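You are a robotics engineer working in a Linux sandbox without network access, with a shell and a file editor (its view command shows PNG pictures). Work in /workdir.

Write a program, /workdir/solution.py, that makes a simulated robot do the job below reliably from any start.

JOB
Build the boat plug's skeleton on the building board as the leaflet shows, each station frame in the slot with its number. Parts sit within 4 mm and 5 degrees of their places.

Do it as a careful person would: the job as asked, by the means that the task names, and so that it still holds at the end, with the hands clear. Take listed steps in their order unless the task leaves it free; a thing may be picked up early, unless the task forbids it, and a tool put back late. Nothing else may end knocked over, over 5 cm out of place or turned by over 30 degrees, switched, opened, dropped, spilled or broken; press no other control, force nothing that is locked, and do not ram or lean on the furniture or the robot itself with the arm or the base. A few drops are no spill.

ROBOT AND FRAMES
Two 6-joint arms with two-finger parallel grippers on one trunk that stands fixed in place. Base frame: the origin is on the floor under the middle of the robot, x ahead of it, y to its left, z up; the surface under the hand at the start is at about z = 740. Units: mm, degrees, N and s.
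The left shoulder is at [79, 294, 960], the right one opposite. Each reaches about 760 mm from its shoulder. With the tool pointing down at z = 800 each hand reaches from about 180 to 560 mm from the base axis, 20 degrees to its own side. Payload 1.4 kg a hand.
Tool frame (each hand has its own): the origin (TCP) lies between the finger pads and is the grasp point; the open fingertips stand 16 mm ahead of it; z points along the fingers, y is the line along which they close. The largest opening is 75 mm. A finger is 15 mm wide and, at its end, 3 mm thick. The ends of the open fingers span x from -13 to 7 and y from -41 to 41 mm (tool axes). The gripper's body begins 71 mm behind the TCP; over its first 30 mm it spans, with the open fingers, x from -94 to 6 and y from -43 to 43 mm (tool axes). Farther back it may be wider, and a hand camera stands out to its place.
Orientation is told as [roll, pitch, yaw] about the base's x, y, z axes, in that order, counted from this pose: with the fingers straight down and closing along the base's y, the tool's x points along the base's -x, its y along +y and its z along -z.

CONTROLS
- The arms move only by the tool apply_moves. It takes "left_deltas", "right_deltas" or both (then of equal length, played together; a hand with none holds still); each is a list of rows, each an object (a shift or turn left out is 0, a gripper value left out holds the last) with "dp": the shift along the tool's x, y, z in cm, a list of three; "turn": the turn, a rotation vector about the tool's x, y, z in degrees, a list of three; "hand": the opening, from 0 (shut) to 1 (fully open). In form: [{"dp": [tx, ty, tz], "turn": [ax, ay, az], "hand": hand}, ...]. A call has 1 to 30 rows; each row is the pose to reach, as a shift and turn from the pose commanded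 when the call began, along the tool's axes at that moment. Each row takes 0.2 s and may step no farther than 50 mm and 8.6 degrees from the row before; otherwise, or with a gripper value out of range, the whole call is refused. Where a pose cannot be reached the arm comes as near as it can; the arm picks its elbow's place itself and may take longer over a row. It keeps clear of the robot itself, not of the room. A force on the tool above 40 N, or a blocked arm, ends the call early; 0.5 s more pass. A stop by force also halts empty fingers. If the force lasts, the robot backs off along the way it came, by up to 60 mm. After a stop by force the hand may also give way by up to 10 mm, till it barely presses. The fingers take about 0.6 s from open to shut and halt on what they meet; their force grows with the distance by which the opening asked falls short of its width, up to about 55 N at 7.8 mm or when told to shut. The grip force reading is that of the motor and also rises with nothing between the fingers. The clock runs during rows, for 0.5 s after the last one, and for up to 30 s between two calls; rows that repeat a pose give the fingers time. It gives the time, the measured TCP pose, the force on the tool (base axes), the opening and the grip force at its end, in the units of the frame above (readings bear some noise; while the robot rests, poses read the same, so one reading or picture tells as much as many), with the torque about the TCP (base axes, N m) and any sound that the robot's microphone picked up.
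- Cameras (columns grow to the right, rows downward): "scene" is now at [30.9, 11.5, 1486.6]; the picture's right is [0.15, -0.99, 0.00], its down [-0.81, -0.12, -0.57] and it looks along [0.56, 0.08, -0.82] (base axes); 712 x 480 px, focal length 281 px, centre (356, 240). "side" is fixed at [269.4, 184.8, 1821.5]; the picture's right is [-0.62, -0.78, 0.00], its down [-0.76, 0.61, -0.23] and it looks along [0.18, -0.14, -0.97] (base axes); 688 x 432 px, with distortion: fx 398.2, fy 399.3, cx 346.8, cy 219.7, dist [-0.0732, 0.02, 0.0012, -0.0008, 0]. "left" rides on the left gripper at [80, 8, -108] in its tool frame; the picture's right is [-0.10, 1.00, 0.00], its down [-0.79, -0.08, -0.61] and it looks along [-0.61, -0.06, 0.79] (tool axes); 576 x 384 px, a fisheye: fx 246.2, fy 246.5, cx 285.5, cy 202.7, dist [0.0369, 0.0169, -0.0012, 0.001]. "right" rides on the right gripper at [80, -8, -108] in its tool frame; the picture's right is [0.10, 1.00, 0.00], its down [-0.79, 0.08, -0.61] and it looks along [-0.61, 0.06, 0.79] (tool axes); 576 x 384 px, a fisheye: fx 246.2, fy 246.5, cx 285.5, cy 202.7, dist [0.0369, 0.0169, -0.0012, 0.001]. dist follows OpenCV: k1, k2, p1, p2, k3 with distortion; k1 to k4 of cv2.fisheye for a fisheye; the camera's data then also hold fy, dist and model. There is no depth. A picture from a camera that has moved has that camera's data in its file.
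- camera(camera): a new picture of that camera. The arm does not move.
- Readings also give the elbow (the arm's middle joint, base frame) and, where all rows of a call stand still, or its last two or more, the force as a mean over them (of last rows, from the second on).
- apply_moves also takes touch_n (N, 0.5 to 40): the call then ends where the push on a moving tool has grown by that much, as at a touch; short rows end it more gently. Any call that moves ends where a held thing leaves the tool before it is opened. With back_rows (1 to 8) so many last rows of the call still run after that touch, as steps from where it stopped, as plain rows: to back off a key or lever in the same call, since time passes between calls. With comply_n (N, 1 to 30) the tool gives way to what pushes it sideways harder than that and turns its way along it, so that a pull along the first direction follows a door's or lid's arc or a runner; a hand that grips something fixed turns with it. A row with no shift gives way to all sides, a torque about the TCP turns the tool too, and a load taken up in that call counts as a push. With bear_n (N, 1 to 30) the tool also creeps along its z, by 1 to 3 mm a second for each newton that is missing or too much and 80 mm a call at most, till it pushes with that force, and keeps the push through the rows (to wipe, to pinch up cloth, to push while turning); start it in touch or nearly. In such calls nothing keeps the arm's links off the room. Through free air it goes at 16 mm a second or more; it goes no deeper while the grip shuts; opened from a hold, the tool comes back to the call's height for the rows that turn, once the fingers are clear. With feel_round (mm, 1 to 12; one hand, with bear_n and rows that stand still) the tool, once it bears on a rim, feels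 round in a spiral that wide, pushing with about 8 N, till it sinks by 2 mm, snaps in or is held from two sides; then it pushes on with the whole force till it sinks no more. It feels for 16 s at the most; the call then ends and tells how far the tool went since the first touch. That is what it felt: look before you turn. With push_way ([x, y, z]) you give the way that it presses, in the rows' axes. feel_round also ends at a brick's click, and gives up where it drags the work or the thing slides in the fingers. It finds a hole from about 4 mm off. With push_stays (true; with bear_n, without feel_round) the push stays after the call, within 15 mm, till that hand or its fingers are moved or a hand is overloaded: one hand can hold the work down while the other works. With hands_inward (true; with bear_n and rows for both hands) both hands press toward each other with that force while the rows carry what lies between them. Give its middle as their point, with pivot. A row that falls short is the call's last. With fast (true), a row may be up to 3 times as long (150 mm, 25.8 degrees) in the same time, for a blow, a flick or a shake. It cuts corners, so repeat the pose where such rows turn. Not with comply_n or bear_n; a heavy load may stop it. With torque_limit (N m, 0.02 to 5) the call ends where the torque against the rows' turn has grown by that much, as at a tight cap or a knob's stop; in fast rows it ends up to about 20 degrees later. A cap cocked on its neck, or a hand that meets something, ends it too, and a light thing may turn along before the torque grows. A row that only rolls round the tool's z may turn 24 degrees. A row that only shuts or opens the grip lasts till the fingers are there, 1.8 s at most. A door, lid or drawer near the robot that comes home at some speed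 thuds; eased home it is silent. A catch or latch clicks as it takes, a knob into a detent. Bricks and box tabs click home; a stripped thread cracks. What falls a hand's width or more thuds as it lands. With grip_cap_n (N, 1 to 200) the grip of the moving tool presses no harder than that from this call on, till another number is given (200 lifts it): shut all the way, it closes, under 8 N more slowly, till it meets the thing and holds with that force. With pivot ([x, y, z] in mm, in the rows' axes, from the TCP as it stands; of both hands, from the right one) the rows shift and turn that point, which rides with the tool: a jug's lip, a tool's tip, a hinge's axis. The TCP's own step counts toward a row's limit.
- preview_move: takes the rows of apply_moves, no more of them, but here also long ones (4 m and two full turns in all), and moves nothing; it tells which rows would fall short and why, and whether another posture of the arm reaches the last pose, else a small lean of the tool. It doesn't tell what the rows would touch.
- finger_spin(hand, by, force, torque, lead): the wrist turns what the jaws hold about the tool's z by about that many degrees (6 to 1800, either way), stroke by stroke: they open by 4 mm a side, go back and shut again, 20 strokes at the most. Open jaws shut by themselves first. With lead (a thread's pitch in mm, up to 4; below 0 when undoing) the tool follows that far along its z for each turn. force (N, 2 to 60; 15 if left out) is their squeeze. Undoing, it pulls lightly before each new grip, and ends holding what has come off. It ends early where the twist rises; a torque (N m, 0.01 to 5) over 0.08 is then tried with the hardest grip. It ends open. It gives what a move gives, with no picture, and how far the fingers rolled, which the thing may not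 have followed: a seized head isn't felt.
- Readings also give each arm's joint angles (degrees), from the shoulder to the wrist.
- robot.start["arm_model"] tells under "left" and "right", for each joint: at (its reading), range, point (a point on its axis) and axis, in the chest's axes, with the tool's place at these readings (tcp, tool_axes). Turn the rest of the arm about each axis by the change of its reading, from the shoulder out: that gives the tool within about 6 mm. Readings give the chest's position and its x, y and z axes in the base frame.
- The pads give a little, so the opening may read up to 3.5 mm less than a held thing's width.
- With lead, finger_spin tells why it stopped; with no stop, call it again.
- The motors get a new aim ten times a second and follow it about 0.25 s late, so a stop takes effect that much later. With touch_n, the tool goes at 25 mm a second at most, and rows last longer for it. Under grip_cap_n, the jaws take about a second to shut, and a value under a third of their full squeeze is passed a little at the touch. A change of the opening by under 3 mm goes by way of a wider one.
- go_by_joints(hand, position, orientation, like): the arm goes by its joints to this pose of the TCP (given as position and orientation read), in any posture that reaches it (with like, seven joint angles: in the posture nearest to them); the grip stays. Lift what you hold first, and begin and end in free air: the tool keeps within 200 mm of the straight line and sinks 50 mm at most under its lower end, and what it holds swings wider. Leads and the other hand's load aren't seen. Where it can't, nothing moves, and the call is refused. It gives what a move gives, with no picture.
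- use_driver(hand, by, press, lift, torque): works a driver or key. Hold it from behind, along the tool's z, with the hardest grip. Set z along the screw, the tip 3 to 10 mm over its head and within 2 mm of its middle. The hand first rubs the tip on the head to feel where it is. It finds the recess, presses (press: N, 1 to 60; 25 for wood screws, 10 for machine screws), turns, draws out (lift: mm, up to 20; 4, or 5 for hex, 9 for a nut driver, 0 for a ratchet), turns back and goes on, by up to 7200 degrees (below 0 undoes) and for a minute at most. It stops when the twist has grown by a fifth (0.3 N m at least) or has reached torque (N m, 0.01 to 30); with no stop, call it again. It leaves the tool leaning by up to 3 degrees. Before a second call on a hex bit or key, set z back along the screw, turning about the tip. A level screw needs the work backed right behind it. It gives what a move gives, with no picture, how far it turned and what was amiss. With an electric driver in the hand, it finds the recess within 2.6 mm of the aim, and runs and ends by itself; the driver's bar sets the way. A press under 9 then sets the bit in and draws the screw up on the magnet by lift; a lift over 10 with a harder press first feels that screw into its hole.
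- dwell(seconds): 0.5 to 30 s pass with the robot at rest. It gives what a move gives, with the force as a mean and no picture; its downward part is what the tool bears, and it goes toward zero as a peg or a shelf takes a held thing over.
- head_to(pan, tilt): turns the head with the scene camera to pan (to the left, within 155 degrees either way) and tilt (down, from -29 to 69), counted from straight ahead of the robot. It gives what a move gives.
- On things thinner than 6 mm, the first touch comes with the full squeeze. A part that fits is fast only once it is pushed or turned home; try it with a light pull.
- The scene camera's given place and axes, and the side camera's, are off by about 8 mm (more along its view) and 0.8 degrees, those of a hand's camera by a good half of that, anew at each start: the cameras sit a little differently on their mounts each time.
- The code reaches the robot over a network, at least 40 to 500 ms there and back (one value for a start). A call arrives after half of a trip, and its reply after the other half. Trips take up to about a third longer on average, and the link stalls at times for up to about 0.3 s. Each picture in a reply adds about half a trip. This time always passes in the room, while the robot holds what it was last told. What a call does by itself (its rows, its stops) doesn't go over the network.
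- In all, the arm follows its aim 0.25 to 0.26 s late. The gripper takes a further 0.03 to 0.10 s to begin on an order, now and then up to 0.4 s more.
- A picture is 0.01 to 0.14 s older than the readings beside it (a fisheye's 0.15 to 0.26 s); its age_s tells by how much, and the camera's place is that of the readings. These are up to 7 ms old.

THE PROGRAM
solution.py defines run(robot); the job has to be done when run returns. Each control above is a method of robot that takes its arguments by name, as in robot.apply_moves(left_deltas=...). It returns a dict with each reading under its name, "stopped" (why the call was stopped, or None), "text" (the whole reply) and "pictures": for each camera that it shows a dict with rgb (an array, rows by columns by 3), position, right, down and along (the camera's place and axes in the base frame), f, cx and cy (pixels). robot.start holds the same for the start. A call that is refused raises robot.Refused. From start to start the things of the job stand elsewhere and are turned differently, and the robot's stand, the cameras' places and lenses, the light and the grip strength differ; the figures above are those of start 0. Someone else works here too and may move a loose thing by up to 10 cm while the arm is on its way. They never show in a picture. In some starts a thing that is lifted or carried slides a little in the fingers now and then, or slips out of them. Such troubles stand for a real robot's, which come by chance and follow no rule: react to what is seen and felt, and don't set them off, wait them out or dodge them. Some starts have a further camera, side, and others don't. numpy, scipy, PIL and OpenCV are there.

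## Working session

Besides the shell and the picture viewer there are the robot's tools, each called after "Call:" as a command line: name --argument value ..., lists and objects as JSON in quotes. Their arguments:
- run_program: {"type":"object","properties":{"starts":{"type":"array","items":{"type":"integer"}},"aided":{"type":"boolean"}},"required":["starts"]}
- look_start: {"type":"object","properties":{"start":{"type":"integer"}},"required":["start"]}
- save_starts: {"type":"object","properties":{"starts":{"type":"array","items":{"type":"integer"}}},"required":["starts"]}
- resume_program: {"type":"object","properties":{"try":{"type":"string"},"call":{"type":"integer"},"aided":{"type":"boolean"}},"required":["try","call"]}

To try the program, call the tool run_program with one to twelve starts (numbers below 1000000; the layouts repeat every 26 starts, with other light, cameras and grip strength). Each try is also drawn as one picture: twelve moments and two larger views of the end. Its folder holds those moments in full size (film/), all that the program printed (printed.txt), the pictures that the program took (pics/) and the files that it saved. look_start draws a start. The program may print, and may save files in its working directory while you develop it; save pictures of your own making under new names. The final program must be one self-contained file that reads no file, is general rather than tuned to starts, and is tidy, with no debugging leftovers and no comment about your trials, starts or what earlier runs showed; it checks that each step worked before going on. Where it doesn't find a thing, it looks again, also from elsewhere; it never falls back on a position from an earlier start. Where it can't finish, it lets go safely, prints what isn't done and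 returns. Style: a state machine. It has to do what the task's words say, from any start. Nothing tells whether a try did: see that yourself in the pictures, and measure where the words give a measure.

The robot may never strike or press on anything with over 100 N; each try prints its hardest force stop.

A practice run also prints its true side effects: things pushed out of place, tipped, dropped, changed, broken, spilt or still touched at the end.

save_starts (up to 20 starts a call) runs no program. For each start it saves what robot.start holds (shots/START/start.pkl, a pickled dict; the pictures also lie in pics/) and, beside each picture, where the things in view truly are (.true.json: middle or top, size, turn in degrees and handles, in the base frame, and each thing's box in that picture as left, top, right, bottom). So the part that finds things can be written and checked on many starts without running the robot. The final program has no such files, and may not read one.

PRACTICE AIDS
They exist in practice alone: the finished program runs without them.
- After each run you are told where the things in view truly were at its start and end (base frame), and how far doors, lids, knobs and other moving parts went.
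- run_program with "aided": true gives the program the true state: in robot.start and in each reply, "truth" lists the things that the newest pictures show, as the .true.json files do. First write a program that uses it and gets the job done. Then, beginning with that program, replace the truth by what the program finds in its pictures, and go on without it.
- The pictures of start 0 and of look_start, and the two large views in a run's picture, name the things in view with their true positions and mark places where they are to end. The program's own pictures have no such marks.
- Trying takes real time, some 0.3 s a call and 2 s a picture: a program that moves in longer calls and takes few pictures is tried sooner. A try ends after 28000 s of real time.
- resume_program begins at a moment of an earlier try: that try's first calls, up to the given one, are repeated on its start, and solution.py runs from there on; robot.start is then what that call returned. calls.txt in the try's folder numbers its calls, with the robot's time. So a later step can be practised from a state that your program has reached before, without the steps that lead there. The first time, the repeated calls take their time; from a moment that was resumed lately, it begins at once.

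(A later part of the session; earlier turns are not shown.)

```bash
cd /workdir; cat src/j_build.py
```

```text
# ---------------------------------------------------------------------------
# The job, as a state machine: each state does one thing and gives back the next state
# ---------------------------------------------------------------------------

# Views of the left hand, as (offset from a thing, orientation); the right hand's are mirrored.
BOARD_VIEWS = (((-50, 110, 200), (0, -12, 0)), ((-40, 10, 150), (-12, -22, -45)),
               ((-20, 190, 150), (-22, -5, 35)), ((-90, 130, 140), (12, -30, -10)))
RACK_VIEWS = (((-70, -50, 170), (0, -15, 0)), ((-90, 40, 170), (0, -20, 0)), ((-60, -110, 150), (0, -15, 30)))
TABLE_VIEWS = (((-30, 150, 220), (0, -25, 0)), ((-30, 400, 220), (0, -25, 15)),
               ((-200, 430, 210), (0, 5, 15)), ((-190, 130, 210), (0, 5, -25)))
HEAD_AIMS = ((0, 58), (25, 54), (-25, 54), (0, 47))
LANES, SAG = np.array([155, 110]), 30
MOST_SETBACKS, MOST_MOVES, MOST_ATTEMPTS = 20, 90, 4


class Builder:
    """`arm` is at work; `watcher` is the other arm. `leads` lists the parts that need a close look."""

    def __init__(self, robot):
        self.link, self.bench = Link(robot), Bench()
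        self.arms = {hand: Arm(self.link, hand) for hand in SIDES}
        self.arm, self.watcher = self.arms.values()
        self.plan, self.setbacks, self.moves, self.attempts = None, 0, 0, 0
        self.searched, self.reviewed, self.leads = False, True, []

    def run(self, state):
        while state:
            try:
                state = state()
            except Setback as trouble:
                print(f"Setback: {trouble}.")
                self.setbacks += 1
                state = self.recover if self.setbacks <= MOST_SETBACKS + 3 else self.finish

    # Helpers of the states

    @property
    def step(self):
        return next((step for step in self.bench.steps if not step.filled), None)

    def use(self, hand):
        """Makes this arm the working one, with the other out of its way."""
        if self.arm.hand != hand:
            self.watcher.park(self.bench.obstacles())
            self.arm, self.watcher = self.watcher, self.arm
        self.watcher.park(self.bench.obstacles())
        return self.arm

    def view(self):
        return HandView(self.bench, self.arm, self.watcher)

    def view_from(self, thing, offset, angles, opening=FULL_OPENING):
        arm = self.arm
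        T = tool_pose(thing[:3, 3] + np.multiply(offset, (1, arm.side, 1)), np.multiply(angles, (arm.side, 1, arm.side)))
        arm.travel(arm.within_reach(T), self.bench.obstacles(), opening)
        return self.view()

    def side_view(self):
        """The watcher's view of the work, placed by the board; or None."""
        view = None if self.watcher.parked else HandView(self.bench, self.watcher, self.arm)
        return view if view and view.sight_board() else None

    def planner(self, part, *without):
        bench, calibrations = self.bench, {hand: arm.calibration for hand, arm in self.arms.items()}
        step = next(step for step in bench.steps if part in step.choice and not step.filled)
        return Planner(calibrations, part, bench.goal(step), step is self.step, bench.obstacles(part, *without), bench.area)

    def check_hold(self):
        if not self.arm.check_hold():
            raise Setback(f"the {self.plan.part.name} has slipped out of the fingers")

    def check_slide(self):
        slide = between(self.plan.grip.hold, self.arm.hold)
        if max(np.linalg.norm(slide[:3]), np.linalg.norm(slide[3:])) > 15:
            raise Setback(f"the {self.plan.part.name} has slid in the fingers")

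    def look_at_load(self):
        """Measures the load; tells whether it is seen."""
        self.check_hold()
        seen = self.view().sight_load()
        self.check_slide()
        return seen

    def replan(self, to_seat):
        """Plans anew for the load, as it is seen to be held. One that is not seen may hang lower than thought."""
        self.check_hold()
        arm, view, planner = self.arm, self.view(), self.planner(self.arm.load)
        if not view.sight_load() and not to_seat:
            arm.held = inv(view.camera) @ shifted(arm.load_pose, -SAG * UP)
        grip = dataclasses.replace(arm.grip, hold=arm.hold)
        passing = not self.plan.next_grip and self.setbacks <= MOST_SETBACKS
        return (planner.onward({arm.hand: (grip[None], np.zeros(1))}, to_seat, passing)
                or cheapest(planner.layings(arm.hand, grip)))

    def look_at_seat(self, pressed=False):
        """Measures the load and its place; gives both their poses."""
        self.check_hold()
        arm, view, step = self.arm, self.view(), self.step
        if not view.sight_board(pressed):
            raise Setback("the board is not to be seen")
        seen, side_view = view.sight_load(), self.side_view()
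        T = side_view and side_view.sight_neighbours_load(view.camera @ arm.held)
        if T is not None:
            arm.held = inv(view.camera) @ T
        elif not seen:
            raise Setback(f"the {arm.load.name} is not to be seen in the fingers")
        self.check_slide()
        if step.base:
            (side_view or view).sight_seated(step.base.filled, self.bench.goal(step.base))
        return view.camera @ arm.held, self.bench.goal(step)

    # Getting to know the table

    def begin(self):
        for arm in self.arms.values():
            arm.shift(UP * max(0, TABLE + 220 - arm.tool[2, 3]))
        return self.survey

    def survey(self):
        """Looks over the table with the head's camera, the arms aside."""
        bench = self.bench
        for arm in (self.watcher, self.arm):
            arm.park(bench.obstacles())
        if self.setbacks > MOST_SETBACKS:
            return self.finish
        missing, racks_found = bench.loose(), False
        for pan, tilt in HEAD_AIMS:
            if np.abs(np.subtract(self.link.readings["head pan, tilt"], (pan, tilt))).max() > 2:
                self.link.call("head_to", pan=pan, tilt=tilt)
            view = HeadView(bench, self.link)
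            if view.placed:
                if bench.leaflet is None:
                    view.find_leaflet()
                racks_found, missing = view.find_racks(), view.find(missing)
                if racks_found and bench.area is None:
                    view.find_area()
                if racks_found and not missing:
                    break
        if not racks_found:
            raise Setback("the board or a rack is not to be seen")
        return self.calibrate

    def calibrate(self):
        """Each arm looks at the board from several postures, to learn where its hand truly is."""
        for arm in self.arms.values():
            if arm.calibrated:
                continue
            self.use(arm.hand)
            sightings = 0
            for n, (offset, angles) in enumerate(BOARD_VIEWS):
                view = self.view_from(self.bench.board, offset, angles, 30 if n else FULL_OPENING)
                if n < 2:
                    view.sight_fingers()
                sightings += view.sight_board()
            if sightings < 3:
                raise Setback(f"the {arm.hand} camera does not make out the board")
            arm.calibrated = True
        return self.read_racks

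    def read_racks(self):
        for rack in sorted(self.bench.unread_racks, key=lambda T: T[1, 3]):
            self.use("left" if rack[1, 3] > self.bench.board[1, 3] else "right")
            for offset, angles in RACK_VIEWS:
                view = self.view_from(rack, offset, angles)
                view.sight_board()
                if view.read_rack(rack):
                    break
            else:
                raise Setback("the frames in a rack cannot be told apart")
        return self.choose

    def search(self):
        """Looks with the hands' cameras for the parts that the head's camera does not show standing."""
        bench, views = self.bench, []
        for hand, (offset, angles) in itertools.product((self.arm.hand, self.watcher.hand), TABLE_VIEWS):
            missing = [part for part in bench.loose() if part.pose is None]
            if missing:
                views = views or [HeadView(bench, self.link)]
                self.use(hand)
                views.append(self.view_from(bench.board, offset, angles))
                views[-1].sight_board()
                views[-1].find(missing)
        for part in (part for part in bench.loose() if part.pose is None):
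            for part.pose in bench.likely_poses(part, views)[:1]:
                self.leads.append(part)
        self.searched = True
        return self.choose

    def examine(self):
        """Looks at a part from all sides, to learn how it lies."""
        bench, part, views = self.bench, self.leads.pop(0), []
        shape, middle = part.shape, carry(part.pose, part.shape.middle)
        arm = self.use("left" if middle[1] > 0 else "right")
        for posture in arm.looks_at(middle, bench.obstacles()):
            arm.travel(posture, bench.obstacles(), FULL_OPENING)
            views.append(self.view())
            views[-1].sight_board()
        guesses = bench.seats_near(part) + [part.pose]
        part.pose = T = bench.pinpoint(part, views, guesses + bench.likely_poses(part, views, middle)) if views else None
        part.fallen, part.misses = True, 0
        if T is None:
            raise Setback(f"the {part.name} is not to be made out")
        if shape is STRINGER and T[2, 2] < 0:
            part.pose = half_turned(shape, T, X_AXIS)
        if shape in FRAMES and T[:3, 0] @ bench.board[:3, 0] < 0:
            part.pose = half_turned(shape, T)
        standing = put_down(shape, part.pose)
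        if not bench.seat(part) and np.abs(between(standing, part.pose)).max() < 4:
            part.pose, part.fallen = standing, False
        return self.choose

    def review(self):
        """Looks over the skeleton, and reopens the steps whose parts do not seem to be in place."""
        bench = self.bench
        doubtful = [step for step in bench.steps if step.filled and not bench.covered(step)]
        for hand, (offset, angles) in itertools.product((self.arm.hand, self.watcher.hand), TABLE_VIEWS[::3]):
            if doubtful:
                self.use(hand)
                view = self.view_from(bench.board, offset, angles)
                view.sight_board()
                doubtful = [step for step in doubtful if not (view.sight_seated(step.filled, bench.goal(step))
                                                              and bench.in_place(step, step.filled))]
        for step in doubtful:
            self.leads.append(step.filled)
            step.filled.seated, step.filled = False, None
        self.reviewed = True
        return self.choose

    # Moving a part

    def choose(self):
        """Plans the next move of the first step that is not done, once it is known how things lie."""
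        if self.leads:
            return self.examine
        if not self.searched:
            return self.search
        if not self.reviewed:
            return self.review
        if self.step is None or self.moves > MOST_MOVES:
            return self.finish
        self.moves += 1
        parts = [part for part in self.step.choice if not part.seated and part.pose is not None]
        if not parts:
            raise Setback(f"the {self.step.choice[0].name} is not to be seen")
        self.plan = cheapest(self.planner(part).plan() for part in parts) or cheapest(
            self.planner(other).plan() for part in parts for other in self.bench.neighbours(part)
            if self.planner(part, other).plan())
        if self.plan is None:
            self.leads += parts
            raise Setback(f"no grip reaches the {parts[0].name}")
        return self.approach

    def approach(self):
        """Brings the open hand before the part and looks at it from there."""
        plan, part, arm = self.plan, self.plan.part, self.use(self.plan.hand)
        expected = part.pose
        entry = expected @ plan.grip.entry
        arm.travel(arm.calibration.joints(hovering(part, expected, entry))[0], self.bench.obstacles(), plan.grip.opening)
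        view = self.view()
        view.sight_board()
        fit = view.confirm(part)
        if fit is None:
            part.pose, part.slotted, part.misses = None, False, part.misses + 1
            part.fallen |= part.misses > 1
            raise Setback(f"the {part.name} is not where it was")
        place = view.learn_from(fit)
        part.pose = place if part.fallen else levelled(place, expected[2, 3]) if part.slotted else put_down(part.shape, place)
        moved = between(entry, part.pose @ plan.grip.entry)
        if np.linalg.norm(moved[:3]) > 10 or np.linalg.norm(moved[3:]) > (2 if part.slender and not part.fallen else 8):
            self.attempts += 1
            if self.attempts > MOST_ATTEMPTS:
                raise Setback(f"the {part.name} seems to lie elsewhere at each look")
            return self.choose
        return self.grasp

    def grasp(self):
        """Takes the part, lifts it clear and sees how it sits in the fingers."""
        part, grip, arm = self.plan.part, self.plan.grip, self.arm
        T = part.pose
        arm.glide(hovering(part, T, T @ grip.entry))
        arm.close_on(part, T, grip)
        part.pose, part.slotted, part.fallen, part.misses = None, False, False, 0
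        arm.glide(shifted(arm.tool, UP * (part.depth + 14)), stride=7)
        self.check_hold()
        view = self.view()
        if view.sight_cocked_load():
            return self.put_back
        view.sight_load()
        self.check_slide()
        return self.carry

    def carry(self):
        plan, arm = self.plan, self.arm
        over = 0 if plan.next_grip else plan.part.depth + 12
        posture, margin = arm.calibration.joints(shifted(plan.target, UP * over) @ arm.hold)
        if margin < 0:
            raise Setback(f"the {plan.part.name} cannot be carried there as it is held")
        arm.travel(posture, self.bench.obstacles(), lanes=self.bench.board[0, 3] - LANES)
        self.check_hold()
        self.attempts = 0
        return self.watch if plan.final else self.hand_over if plan.next_grip else self.set_down

    def hand_over(self):
        """The other hand takes the load, and the first lets go."""
        giver, taker, part, grip = self.arm, self.watcher, self.plan.part, self.plan.next_grip
        self.look_at_load()
        T = giver.load_pose
        taker.travel(taker.calibration.joints(backed(T @ grip.entry, MEETING_GAP))[0], self.bench.obstacles(), grip.opening)
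        for gap in (60, 45):
            T = HandView(self.bench, taker, giver).sight_neighbours_load(T, spread_of(3, 3, 3, 1, 1, 1))
            if T is None:
                raise Setback(f"the {part.name} is not to be seen in the other hand")
            taker.glide(backed(T @ grip.entry, gap))
        taker.close_on(part, T, grip)
        self.arm, self.watcher = taker, giver
        giver.let_go()
        giver.glide(backed(giver.tool, MEETING_GAP))
        giver.park(self.bench.obstacles())
        plan = self.replan(True)
        if plan is None:
            raise Setback(f"the {part.name} cannot be brought anywhere as it is held")
        self.plan = plan
        return self.carry

    def watch(self):
        """Brings the other hand's camera to where it sees a flat load from the side."""
        bench, part = self.bench, self.plan.part
        if part.flat:
            posture = self.watcher.outlook(self.arm, shifted(self.plan.target, UP * part.depth), bench.things())
            if posture is not None:
                things = bench.things() + self.arm.shapes() + [(part.shape, self.arm.load_pose)]
                self.watcher.travel(posture, Obstacles(things), FULL_OPENING)
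        return self.align

    def align(self):
        """Brings the load just over its seat."""
        arm, part = self.arm, self.plan.part
        _, goal = self.look_at_seat()
        for _ in range(3):
            if arm.settle(arm.line(shifted(goal, UP * (part.depth + 3)) @ arm.hold)) < 3:
                break
        self.attempts += 1
        return self.insert

    def insert(self):
        """Bears the load down into its seat; where it sticks or has slid along the keel, eases it to the right spot."""
        arm, part, step = self.arm, self.plan.part, self.step
        oval, lead = np.array([1, 0.3 if part.slender else 1]), 0.0
        arm.press(4, *((28, oval * (1 + self.attempts / 2)) if self.attempts > 1 else (11 + part.depth // 4,)))
        for nudges in range(5):
            T, goal = self.look_at_seat(pressed=True)
            heights = (carry(inv(goal) @ T, part.foot) - part.foot)[:, 2]
            down = heights.mean() < 2.5 and heights.max() < 4
            if down and step.base:
                T, goal = goal, self.bench.board @ self.bench.place(step)
            if down and abs(T[1, 3] - goal[1, 3]) < 1.7 + 0.3 * nudges:
                return self.release
            if nudges == 4 or (nudges > 1 and heights.mean() > part.depth - 5):
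                break
            if down:
                lead += 0.6 * (goal[1, 3] - T[1, 3])
            raised_end = np.sign(carry(goal, part.foot)[heights.argmax(), 1] - goal[1, 3]) * part.slender * (not down)
            turn = rotvec(goal @ inv(T)) * (part.slender, 0, 1)
            target = pose((goal[0, 3], goal[1, 3] + lead - raised_end, T[2, 3] + (0 if down else 3)), turn)
            arm.press(4 + nudges // 2, 22, oval * (1.5 if down else 3), target @ pose(-T[:3, 3]))
        if self.attempts == MOST_ATTEMPTS:
            raise Setback(f"the {part.name} does not go in")
        arm.settle(arm.line(shifted(arm.tool, UP * (part.depth + 14 - heights.min())), 6))
        return self.align

    def set_down(self):
        """Lowers the load on to the table, to take it anew from there."""
        arm, seen = self.arm, self.look_at_load()
        if seen:
            arm.settle(arm.line(shifted(self.plan.target, UP * 3) @ arm.hold), size=1.4)
        arm.press(2, 6 if seen else CALL_ROWS)
        arm.load.fallen = not seen or tilt_of(self.plan.target) > 1
        return self.release

    def release(self):
        """Lets go and draws back."""
        arm, part, final = self.arm, self.plan.part, self.plan.final
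        tool, T, self.attempts = arm.tool, arm.load_pose, 0
        part.pose = self.bench.goal(self.step) if final else T if part.fallen else put_down(part.shape, T)
        part.slotted = final
        arm.let_go()
        arm.glide(hovering(part, part.pose, tool), stride=8)
        if part.fallen:
            raise Setback(f"the {part.name} could not be stood upright")
        return self.inspect if final else self.survey if self.setbacks > MOST_SETBACKS else self.choose

    def inspect(self):
        """Measures the placed part from beside it."""
        arm, part, tool, view = self.arm, self.plan.part, self.arm.tool, self.side_view()
        aside = tool[:3, 1] * np.sign(tool[:3, 1] @ ((60, 300 * arm.side, 0) - tool[:3, 3]))
        shifts = [70 * aside + 25 * UP, 40 * aside + 40 * tool[:3, 0] + 60 * UP]
        while not (view and view.sight_seated(part, self.bench.goal(self.step)) and self.bench.seat(part)):
            if not shifts:
                part.slotted = False
                self.leads.append(part)
                break
            self.use(arm.hand).travel(arm.within_reach(shifted(tool, shifts.pop(0))), self.bench.obstacles())
            view = self.view()
            view.sight_board()
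        self.reviewed = self.step is not None
        if not part.seated:
            raise Setback(f"the {part.name} does not seem to sit right")
        return self.survey

    # Setbacks, and the end

    def recover(self):
        """Gets the hands clear, the working one with its load if it still has one."""
        self.searched, self.reviewed, self.attempts = False, False, 0
        if self.plan:
            part = self.plan.part
            part.failed_entries += [grip.entry for grip in (self.plan.grip, self.plan.next_grip) if grip]
            if part.fallen and part.pose is not None and part not in self.leads:
                self.leads.append(part)
        for arm in (self.watcher, self.arm) if self.plan and self.plan.next_grip else (self.arm, self.watcher):
            arm.get_clear()
        self.watcher.park(self.bench.obstacles())
        if self.arm.load:
            return self.put_back
        self.plan = None
        return self.survey

    def put_back(self):
        """Finds free table for a load that cannot go to its place as it is held."""
        plan = self.replan(False)
        if plan is None and not self.plan.final:
            raise Setback(f"there is no room to put the {self.plan.part.name} down")
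        self.plan = plan or self.plan
        return self.carry

    def finish(self):
        """Takes the arms aside and tells how the job stands. A load that is still held is lowered and let go."""
        with contextlib.suppress(Setback):
            if self.arm.load:
                for _ in range(3):
                    self.arm.press(2, CALL_ROWS)
                self.arm.let_go()
                self.arm.get_clear()
            for arm in (self.watcher, self.arm):
                arm.park(self.bench.obstacles())
        left = [step.choice[0].name for step in self.bench.steps if not step.filled]
        print(f"Not in place: {', '.join(left)}." if left else "The skeleton is built.")


def run(robot):
    builder = Builder(robot)
    builder.run(builder.begin)
```

```bash
cd /workdir; cat src/i_bench.py
```

```text
# ---------------------------------------------------------------------------
# What is known of the table, and the views that keep it up to date
# ---------------------------------------------------------------------------

class Bench:
    """The things on the table. The board, as first seen, sets the frame for all the rest."""

    def __init__(self):
        self.parts = make_parts()
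        self.frames = [part for part in self.parts if part.shape in FRAMES]
        self.steps = make_steps(self.parts)
        self.board, self.leaflet, self.area = None, None, None
        self.racks, self.unread_racks = [], []

    def things(self, *without):
        """All that has a known place, as (shape, pose)."""
        things = [(BOARD, self.board), (LEAFLET, self.leaflet), *((RACK, T) for T in self.racks),
                  *((FULL_RACK, T) for T in self.unread_racks),
                  *((part.shape, part.pose) for part in self.parts if part not in without)]
        return [(shape, T) for shape, T in things if T is not None and shape not in without]

    def obstacles(self, *without):
        return Obstacles(self.things(*without))

    def skeleton(self):
        """The board with the parts that stand fast in it, in its own frame; and all the other things."""
        steps = [step for step in self.steps if step.filled and not step.filled.slender and not step.base]
        return ([(BOARD, SAME)] + [(step.filled.shape, step.place) for step in steps],
                self.things(BOARD, *(step.filled for step in steps)))

    def place(self, step):
        """A step's place in the board's frame."""
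        return step.base.place @ step.place if step.base else step.place

    def goal(self, step):
        """Where a step's part has to go, given where its base truly sits."""
        return step.base.filled.pose @ step.place if step.base and step.base.filled else self.board @ self.place(step)

    def loose(self):
        """The parts that are neither in the skeleton nor in a rack."""
        return [part for part in self.parts if not part.seated and not part.slotted
                and (part not in self.frames or len(self.racks) * len(RACK_SLOTS) == len(self.frames))]

    def neighbours(self, part):
        """The parts outside the skeleton that lie close by this one."""
        near = cKDTree(carry(part.pose, part.shape.cloud(5)))
        return [other for other in self.parts if other is not part and not other.seated and other.pose is not None
                and near.query(carry(other.pose, other.shape.cloud(5)))[0].min() < 40]

    def in_place(self, step, part):
        off = between(self.board @ self.place(step), part.pose)
        return np.linalg.norm(off[:3]) < 3.2 and np.linalg.norm(off[3:]) < 4

    def seat(self, part):
        """Counts a part as seated if it sits in an open place of its own; tells whether it does."""
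        for step in self.steps:
            if part in step.choice and not step.filled and self.in_place(step, part):
                step.filled, part.seated, part.slotted, part.fallen = part, True, False, False
                break
        return part.seated

    def seats_near(self, part):
        seats = [self.board @ self.place(step) for step in self.steps if part in step.choice and not step.filled]
        return [T for T in seats if np.linalg.norm(carry(T, part.shape.middle) - carry(part.pose, part.shape.middle)) < 25]

    def covered(self, step):
        """Whether other parts rest on this step's."""
        beneath = not step.filled.slender and not step.base
        return any(other.base is step or (beneath and other.filled.slender) for other in self.steps if other.filled)

    def likely_poses(self, part, views, around=None):
        """Where some views show the colour of a lost part: anywhere within reach, or around a point."""
        traces = [Traces(view, part.colour, self.things(part)) for view in views]
        low, high = np.c_[self.area + ((-30, -60), (70, 60)), (TABLE, TABLE + 150)]
        if around is not None:
            low, high = np.maximum(low, around - 60), np.minimum(high, around + 60)
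        return likely_poses(part.shape, traces, low, high)

    def pinpoint(self, part, views, guesses):
        """The pose, near one of the guesses or turned over from it, that best lays the part on the views; or None."""
        shape, others, tried, results = part.shape, self.things(part), [], []
        turn = 2.5 if part.slender else 5
        for T in [half_turned(shape, T, axis) for T in guesses for axis in (0 * UP, *np.eye(3))]:
            points = carry(T, shape.cloud(10))
            if len(tried) == 12 or any(tree.query(points)[0].max() < 6 for tree in tried):
                continue
            tried.append(cKDTree(carry(T, shape.cloud(3))))
            for size in (1, 0.5, 0.25):
                spread, scores = spread_at(spread_of(4, 4, 4, turn, 6, turn) * size ** 2, pose(-shape.middle)), []
                for view in views[::1 if size != 0.5 else -1]:
                    fit = view.fit([(shape, SAME)], T, spread, others)
                    if fit.score > 0.3:
                        T, spread = fit.place, np.linalg.inv((fit.stiffness + np.linalg.inv(fit.cov)) / 2)
                    scores.append((fit.score * fit.count, fit.count))
            found, count = np.sum(scores, 0)
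            results.append((found / (count + 30), T))
        score, T = max(results, key=lambda r: r[0], default=(0, None))
        return T if score > 0.4 else None


class View:
    """A picture from a camera whose pose is known."""

    SPACING, GOOD_SCORE = 1.5, 0.5

    def __init__(self, bench, picture, camera):
        self.bench, self.picture, self.camera, self.placed = bench, picture, camera, False

    def foreground(self):
        """What rides with the camera, as (shape, pose in the camera)."""
        return []

    def doubt(self, T):
        """The spread that the camera's own uncertainty adds to a pose."""
        return spread_of(1, 1, 1.5, 0.4, 0.4, 0.4)

    def fit(self, bodies, T, spread, others):
        """Fits bodies that lie about at T, among other things; also gives their pose on the table."""
        back = inv(self.camera)
        others = [(shape, back @ B) for shape, B in others] + self.foreground()
        fit = Fit(self.picture, bodies, back @ T, spread + self.doubt(T), others, back[:3, 2], self.SPACING)
        fit.place = self.camera @ fit.pose
        return fit

    def top_view(self, things):
        return TopView(self.picture, self.camera, things + [(shape, self.camera @ T) for shape, T in self.foreground()])

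    def fit_part(self, part, T, spread):
        """Fits one part. A slender one is slid along its length if its ends are not where they should be."""
        fits = []
        for distance in sorted(range(-104, 105, 8), key=abs):
            fit = self.fit([(part.shape, SAME)], nudged(T, part.slide(distance)), spread, self.bench.things(part))
            backing = fit.backing(part.slide(1)) if part.slender and fit.score > 0.35 else 0
            if not fits and not 0 < backing < 0.6:
                return fit
            fits.append((fit.score + 0.5 * backing - abs(distance) / 1000, fit))
        return max(fits, key=lambda f: f[0])[1]

    def fit_standing(self, part, T, shift):
        return self.fit_part(part, T, table_spread(T, shift, shift * (0.5 if part.slender else 2.5)))

    def confirm(self, part):
        """The fit of a part about where it was last seen, or None if it is not there."""
        if part.fallen:
            fits = [self.fit_part(part, part.pose, spread_at(spread_of(1, 1, 1, 1, 1, 1), pose(-part.shape.middle)))]
        else:
            fits = [self.fit_standing(part, part.pose, 3)]
            if part.shape not in FRAMES and not (part.slender and fits[0].score > self.GOOD_SCORE):
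                fits.append(self.fit_standing(part, half_turned(part.shape, part.pose), 3))
        fit = max(fits, key=lambda f: f.score * min(1, f.count / 25))
        return fit if fit.score > self.GOOD_SCORE - 0.15 * part.fallen and fit.count > 15 else None

    def seek(self, part, top_view):
        """The fit of a part wherever the picture shows it, or None."""
        fits = [(overlap, self.fit_standing(part, T, 4)) for overlap, T in top_view.candidates(part.shape, part.colour)]
        fits = [(overlap + fit.score, fit) for overlap, fit in fits if fit.score > self.GOOD_SCORE and fit.count > 15]
        merit, fit = max(fits, key=lambda f: f[0], default=(0, None))
        return fit if merit > 1.1 else None

    def find(self, parts):
        """Brings the poses of the standing ones of these parts up to date; gives back those not shown."""
        missing = []
        for part in (part for part in parts if not part.fallen):
            fit = self.confirm(part) if part.pose is not None else None
            if fit:
                part.pose = put_down(part.shape, fit.place)
            else:
                missing.append(part)
        for part in sorted(missing, key=lambda p: -np.prod(np.sort(p.shape.high - p.shape.low)[1:])):
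            fit = self.seek(part, self.top_view(self.bench.things(*missing)))
            if fit:
                part.pose = put_down(part.shape, fit.place)
                missing.remove(part)
        return missing


class HeadView(View):
    """A picture of the head's camera, placed by the board in it."""

    def __init__(self, bench, link):
        picture = link.picture("scene")
        super().__init__(bench, picture, picture.told)
        poses = [bench.board] if bench.board is not None else [
            T for _, T in self.top_view([]).candidates(BOARD, "wood", most=2)]
        bodies, others = bench.skeleton()
        fits = [self.fit(bodies, T, table_spread(T, 12, 2), others) for T in poses]
        fit = max(fits, key=lambda f: f.score, default=None)
        if fit and fit.score > (0.8 if bench.board is None else 0.5):
            if bench.board is None:
                bench.board = levelled(fit.place)
            self.camera, self.placed = bench.board @ inv(fit.pose), True

    def doubt(self, T):
        if self.placed:
            return super().doubt(T)
        return spread_at(spread_of(5, 5, 9, 0.6, 0.6, 0.6), inv(self.camera) @ T)

    def find_leaflet(self):
        guess = self.bench.board @ pose((150, 0, 0))
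        fit = self.fit([(LEAFLET, SAME)], guess, spread_of(40, 80, 1, 0.5, 0.5, 10), self.bench.things())
        self.bench.leaflet = levelled(fit.place) if fit.score > 0.3 else self.bench.board @ pose((100, 0, 0))

    def find_area(self):
        """The part of the table on which things may be stood: from its near edge to the board."""
        bench = self.bench
        x, y, _ = np.array([carry(T, shape.middle) for shape, T in bench.things(LEAFLET)]).T
        near = self.top_view([]).near_edge(x.min()) + 15
        bench.area = np.array([(near, y.min() - 70), (bench.board[0, 3] + 60, y.max() + 70)])

    def find_racks(self):
        bench = self.bench
        bodies = [(RACK, SAME)] + [(FRAMES[1], slot) for slot in RACK_SLOTS]
        while len(bench.racks) + len(bench.unread_racks) < len(FRAMES) / len(RACK_SLOTS):
            fits = [self.fit(bodies, T, table_spread(T, 6, 10), bench.things())
                    for _, T in self.top_view(bench.things()).candidates(FULL_RACK, "wood")]
            fit = max(fits, key=lambda f: f.score, default=None)
            if fit is None or fit.score < 0.35:
                return False
            turn = 180 * round(yaw_of(inv(bench.board) @ fit.place) / 180)
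            bench.unread_racks.append(nudged(levelled(fit.place), (0, 0, 0, 0, 0, turn)))
        return True


class HandView(View):
    """A picture of a hand's camera. What it shows of fixed things corrects the arm's calibration."""

    SPACING = 2.5

    def __init__(self, bench, arm, neighbour):
        self.arm, self.neighbour = arm, neighbour
        self.calibration, self.posture = arm.calibration, arm.posture
        self.width, self.beside = round(arm.width), neighbour.shapes()
        self.calibration.arrive(self.posture)
        super().__init__(bench, arm.link.picture(arm.hand), self.calibration.camera(self.posture))

    def gripper(self):
        return [(shape, inv(self.calibration.mount())) for shape in gripper_shapes(self.width)]

    def foreground(self):
        shapes = self.gripper() + [(shape, inv(self.camera) @ T) for shape, T in self.beside]
        return shapes + ([(self.arm.load.shape, self.arm.held)] if self.arm.load else [])

    def sight(self, T):
        return lambda state: inv(self.calibration.camera(self.posture, state)) @ T

    def doubt(self, T):
        if self.placed:
            return spread_of(0.2, 0.2, 0.2, 0.1, 0.1, 0.1)
        return self.calibration.expect(self.sight(T))[2]

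    def learn(self, sight, fit):
        self.calibration.learn(sight, fit)
        self.camera = self.calibration.camera(self.posture)

    def learn_from(self, fit):
        """Takes in the fit of a thing on the table; gives where the thing then lies."""
        self.learn(self.sight(self.camera @ fit.guess), fit)
        return self.camera @ fit.pose

    def sight_fingers(self):
        def sight(state):
            return inv(self.calibration.mount(state))

        guess, _, spread = self.calibration.expect(sight)
        (fingers, _), body = self.gripper()
        fit = Fit(self.picture, [(fingers, SAME)], guess, spread, [body], self.camera[2, :3], 2)
        if fit.score > 0.4:
            self.learn(sight, fit)

    def sight_board(self, pressed=False):
        """Places the camera by the board. An arm that presses is bent, and learns nothing from it."""
        bench = self.bench
        bend = spread_at(spread_of(3, 3, 4, 0.7, 0.7, 0.7), inv(self.camera) @ bench.board) * pressed
        bodies, others = bench.skeleton()
        if self.neighbour.load:
            others.append((self.neighbour.load.shape, self.neighbour.load_pose))
        fit = self.fit(bodies, bench.board, bend, others)
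        if fit.score < 0.5 or fit.count < 60:
            return False
        if pressed:
            self.camera, self.placed = bench.board @ inv(fit.pose), True
        else:
            self.learn_from(fit)
        return True

    def fit_load(self, held, spread):
        back = inv(self.camera)
        others = self.gripper() + [(shape, back @ T) for shape, T in self.bench.things()]
        return Fit(self.picture, [(self.arm.load.shape, SAME)], held, spread, others, back[:3, 2], 2)

    def fit_slid_load(self):
        """The best fit of the load, however far it has slid or swung between the pads."""
        arm, fits = self.arm, []
        pad = arm.hold @ pose(PAD)
        for x, z, turn in itertools.product((-24, 0, 24), (0, 20, 42), (-35, 0, 35)):
            held = arm.held @ pad @ pose((x, 0, z), (0, turn, 0)) @ inv(pad)
            for size in (6, 6, 2):
                fit = self.fit_load(held, arm.slack(size, size))
                held = fit.pose
            fits.append(fit)
        return max(fits, key=lambda f: f.score * min(1, f.count / 80))

    def sight_load(self):
        """Measures how the load sits in the fingers; tells whether it is seen there.

        A flat part is seen edge-on, which tells little of its place between the pads: there the
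        picture overrules what is known only if it plainly shows that the part has slid.
        """
        arm = self.arm
        fit = self.fit_load(arm.held, arm.slack(0.15, 0.1) if arm.load.flat else arm.slack(2, 1.5))
        if fit.score < 0.5:
            slid = self.fit_slid_load()
            fit = slid if slid.score > max(0.55, fit.score + 0.3) else fit
        if fit.score > 0.35:
            arm.held = fit.pose
        return fit.score > 0.35

    def sight_cocked_load(self):
        """Measures a thick part that was taken askew; tells whether it has failed to turn square to the pads."""
        arm = self.arm
        askew = between(SAME, arm.grip.hold @ inv(arm.grip.entry))
        if arm.load.flat or np.abs(askew).max() < 1:
            return False
        spread = arm.slack(2, 1.5) + np.outer(askew, askew) / 25
        fits = [self.fit_load(nudged(arm.held, share * askew), spread) for share in (0, 0.5, 1)]
        arm.held = max(fits, key=lambda f: f.score).pose
        return abs(arm.hold[:3, 1] @ arm.grip.hold[:3, 1]) < math.cos(math.radians(3))

    def sight_neighbours_load(self, T, doubt=0.0):
        """The pose of the other arm's load, which should lie at T, give or take that arm's own doubt; or None."""
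        arm = self.neighbour
        for shift, turn in ((3, 2.5), (8, 8)):
            fit = self.fit_part(arm.load, T, arm.slack(shift, turn) + doubt)
            if fit.score > 0.5:
                return fit.place
        return None

    def sight_seated(self, part, seat):
        """Measures where a part sits that has only the play of its seat; tells whether it is seen there."""
        guess = nudged(seat, between(seat, part.pose) * (0, part.slender, 0, 0, 0, 0))
        spread = spread_of(0.6, 1.5, 0.7, 0.3, 2, 0.3) if part.slender else spread_of(0.7, 1.5, 0.8, 1.5, 1.5, 1.5)
        fit = self.fit([(part.shape, SAME)], guess, spread, self.bench.things(part))
        seen = fit.score > 0.45 and fit.count > 20
        if seen:
            part.pose = fit.place
        return seen

    def read_rack(self, rack):
        """Tells the frames in a rack apart by their outlines."""
        bench = self.bench
        others = [(shape, T) for shape, T in bench.things() if T is not rack]
        bodies = [(RACK, SAME)] + [(FRAMES[1], slot) for slot in RACK_SLOTS]
        place = levelled(self.fit(bodies, rack, table_spread(rack, 2, 1), others).place)
        unknown = [part for part in bench.frames if part.pose is None and not part.seated]
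        shapes = [FRAMES[1]] * len(RACK_SLOTS)
        for _ in range(2):
            standing = [(shape, place @ slot) for shape, slot in zip(shapes, RACK_SLOTS)]
            scores = np.array([[self.fit([(part.shape, SAME)], T, table_spread(T, 1, 0.5),
                                         others + [(RACK, place)] + standing[:n] + standing[n + 1:]).score
                                for part in unknown] for n, (_, T) in enumerate(standing)])
            slots, chosen = linear_sum_assignment(scores, maximize=True)
            shapes = [unknown[k].shape for k in chosen]
        if scores[slots, chosen].min() < 0.5:
            return False
        for slot, k in zip(RACK_SLOTS, chosen):
            unknown[k].pose, unknown[k].slotted = place @ slot, True
        bench.racks.append(place)
        bench.unread_racks = [T for T in bench.unread_racks if T is not rack]
        return True
```

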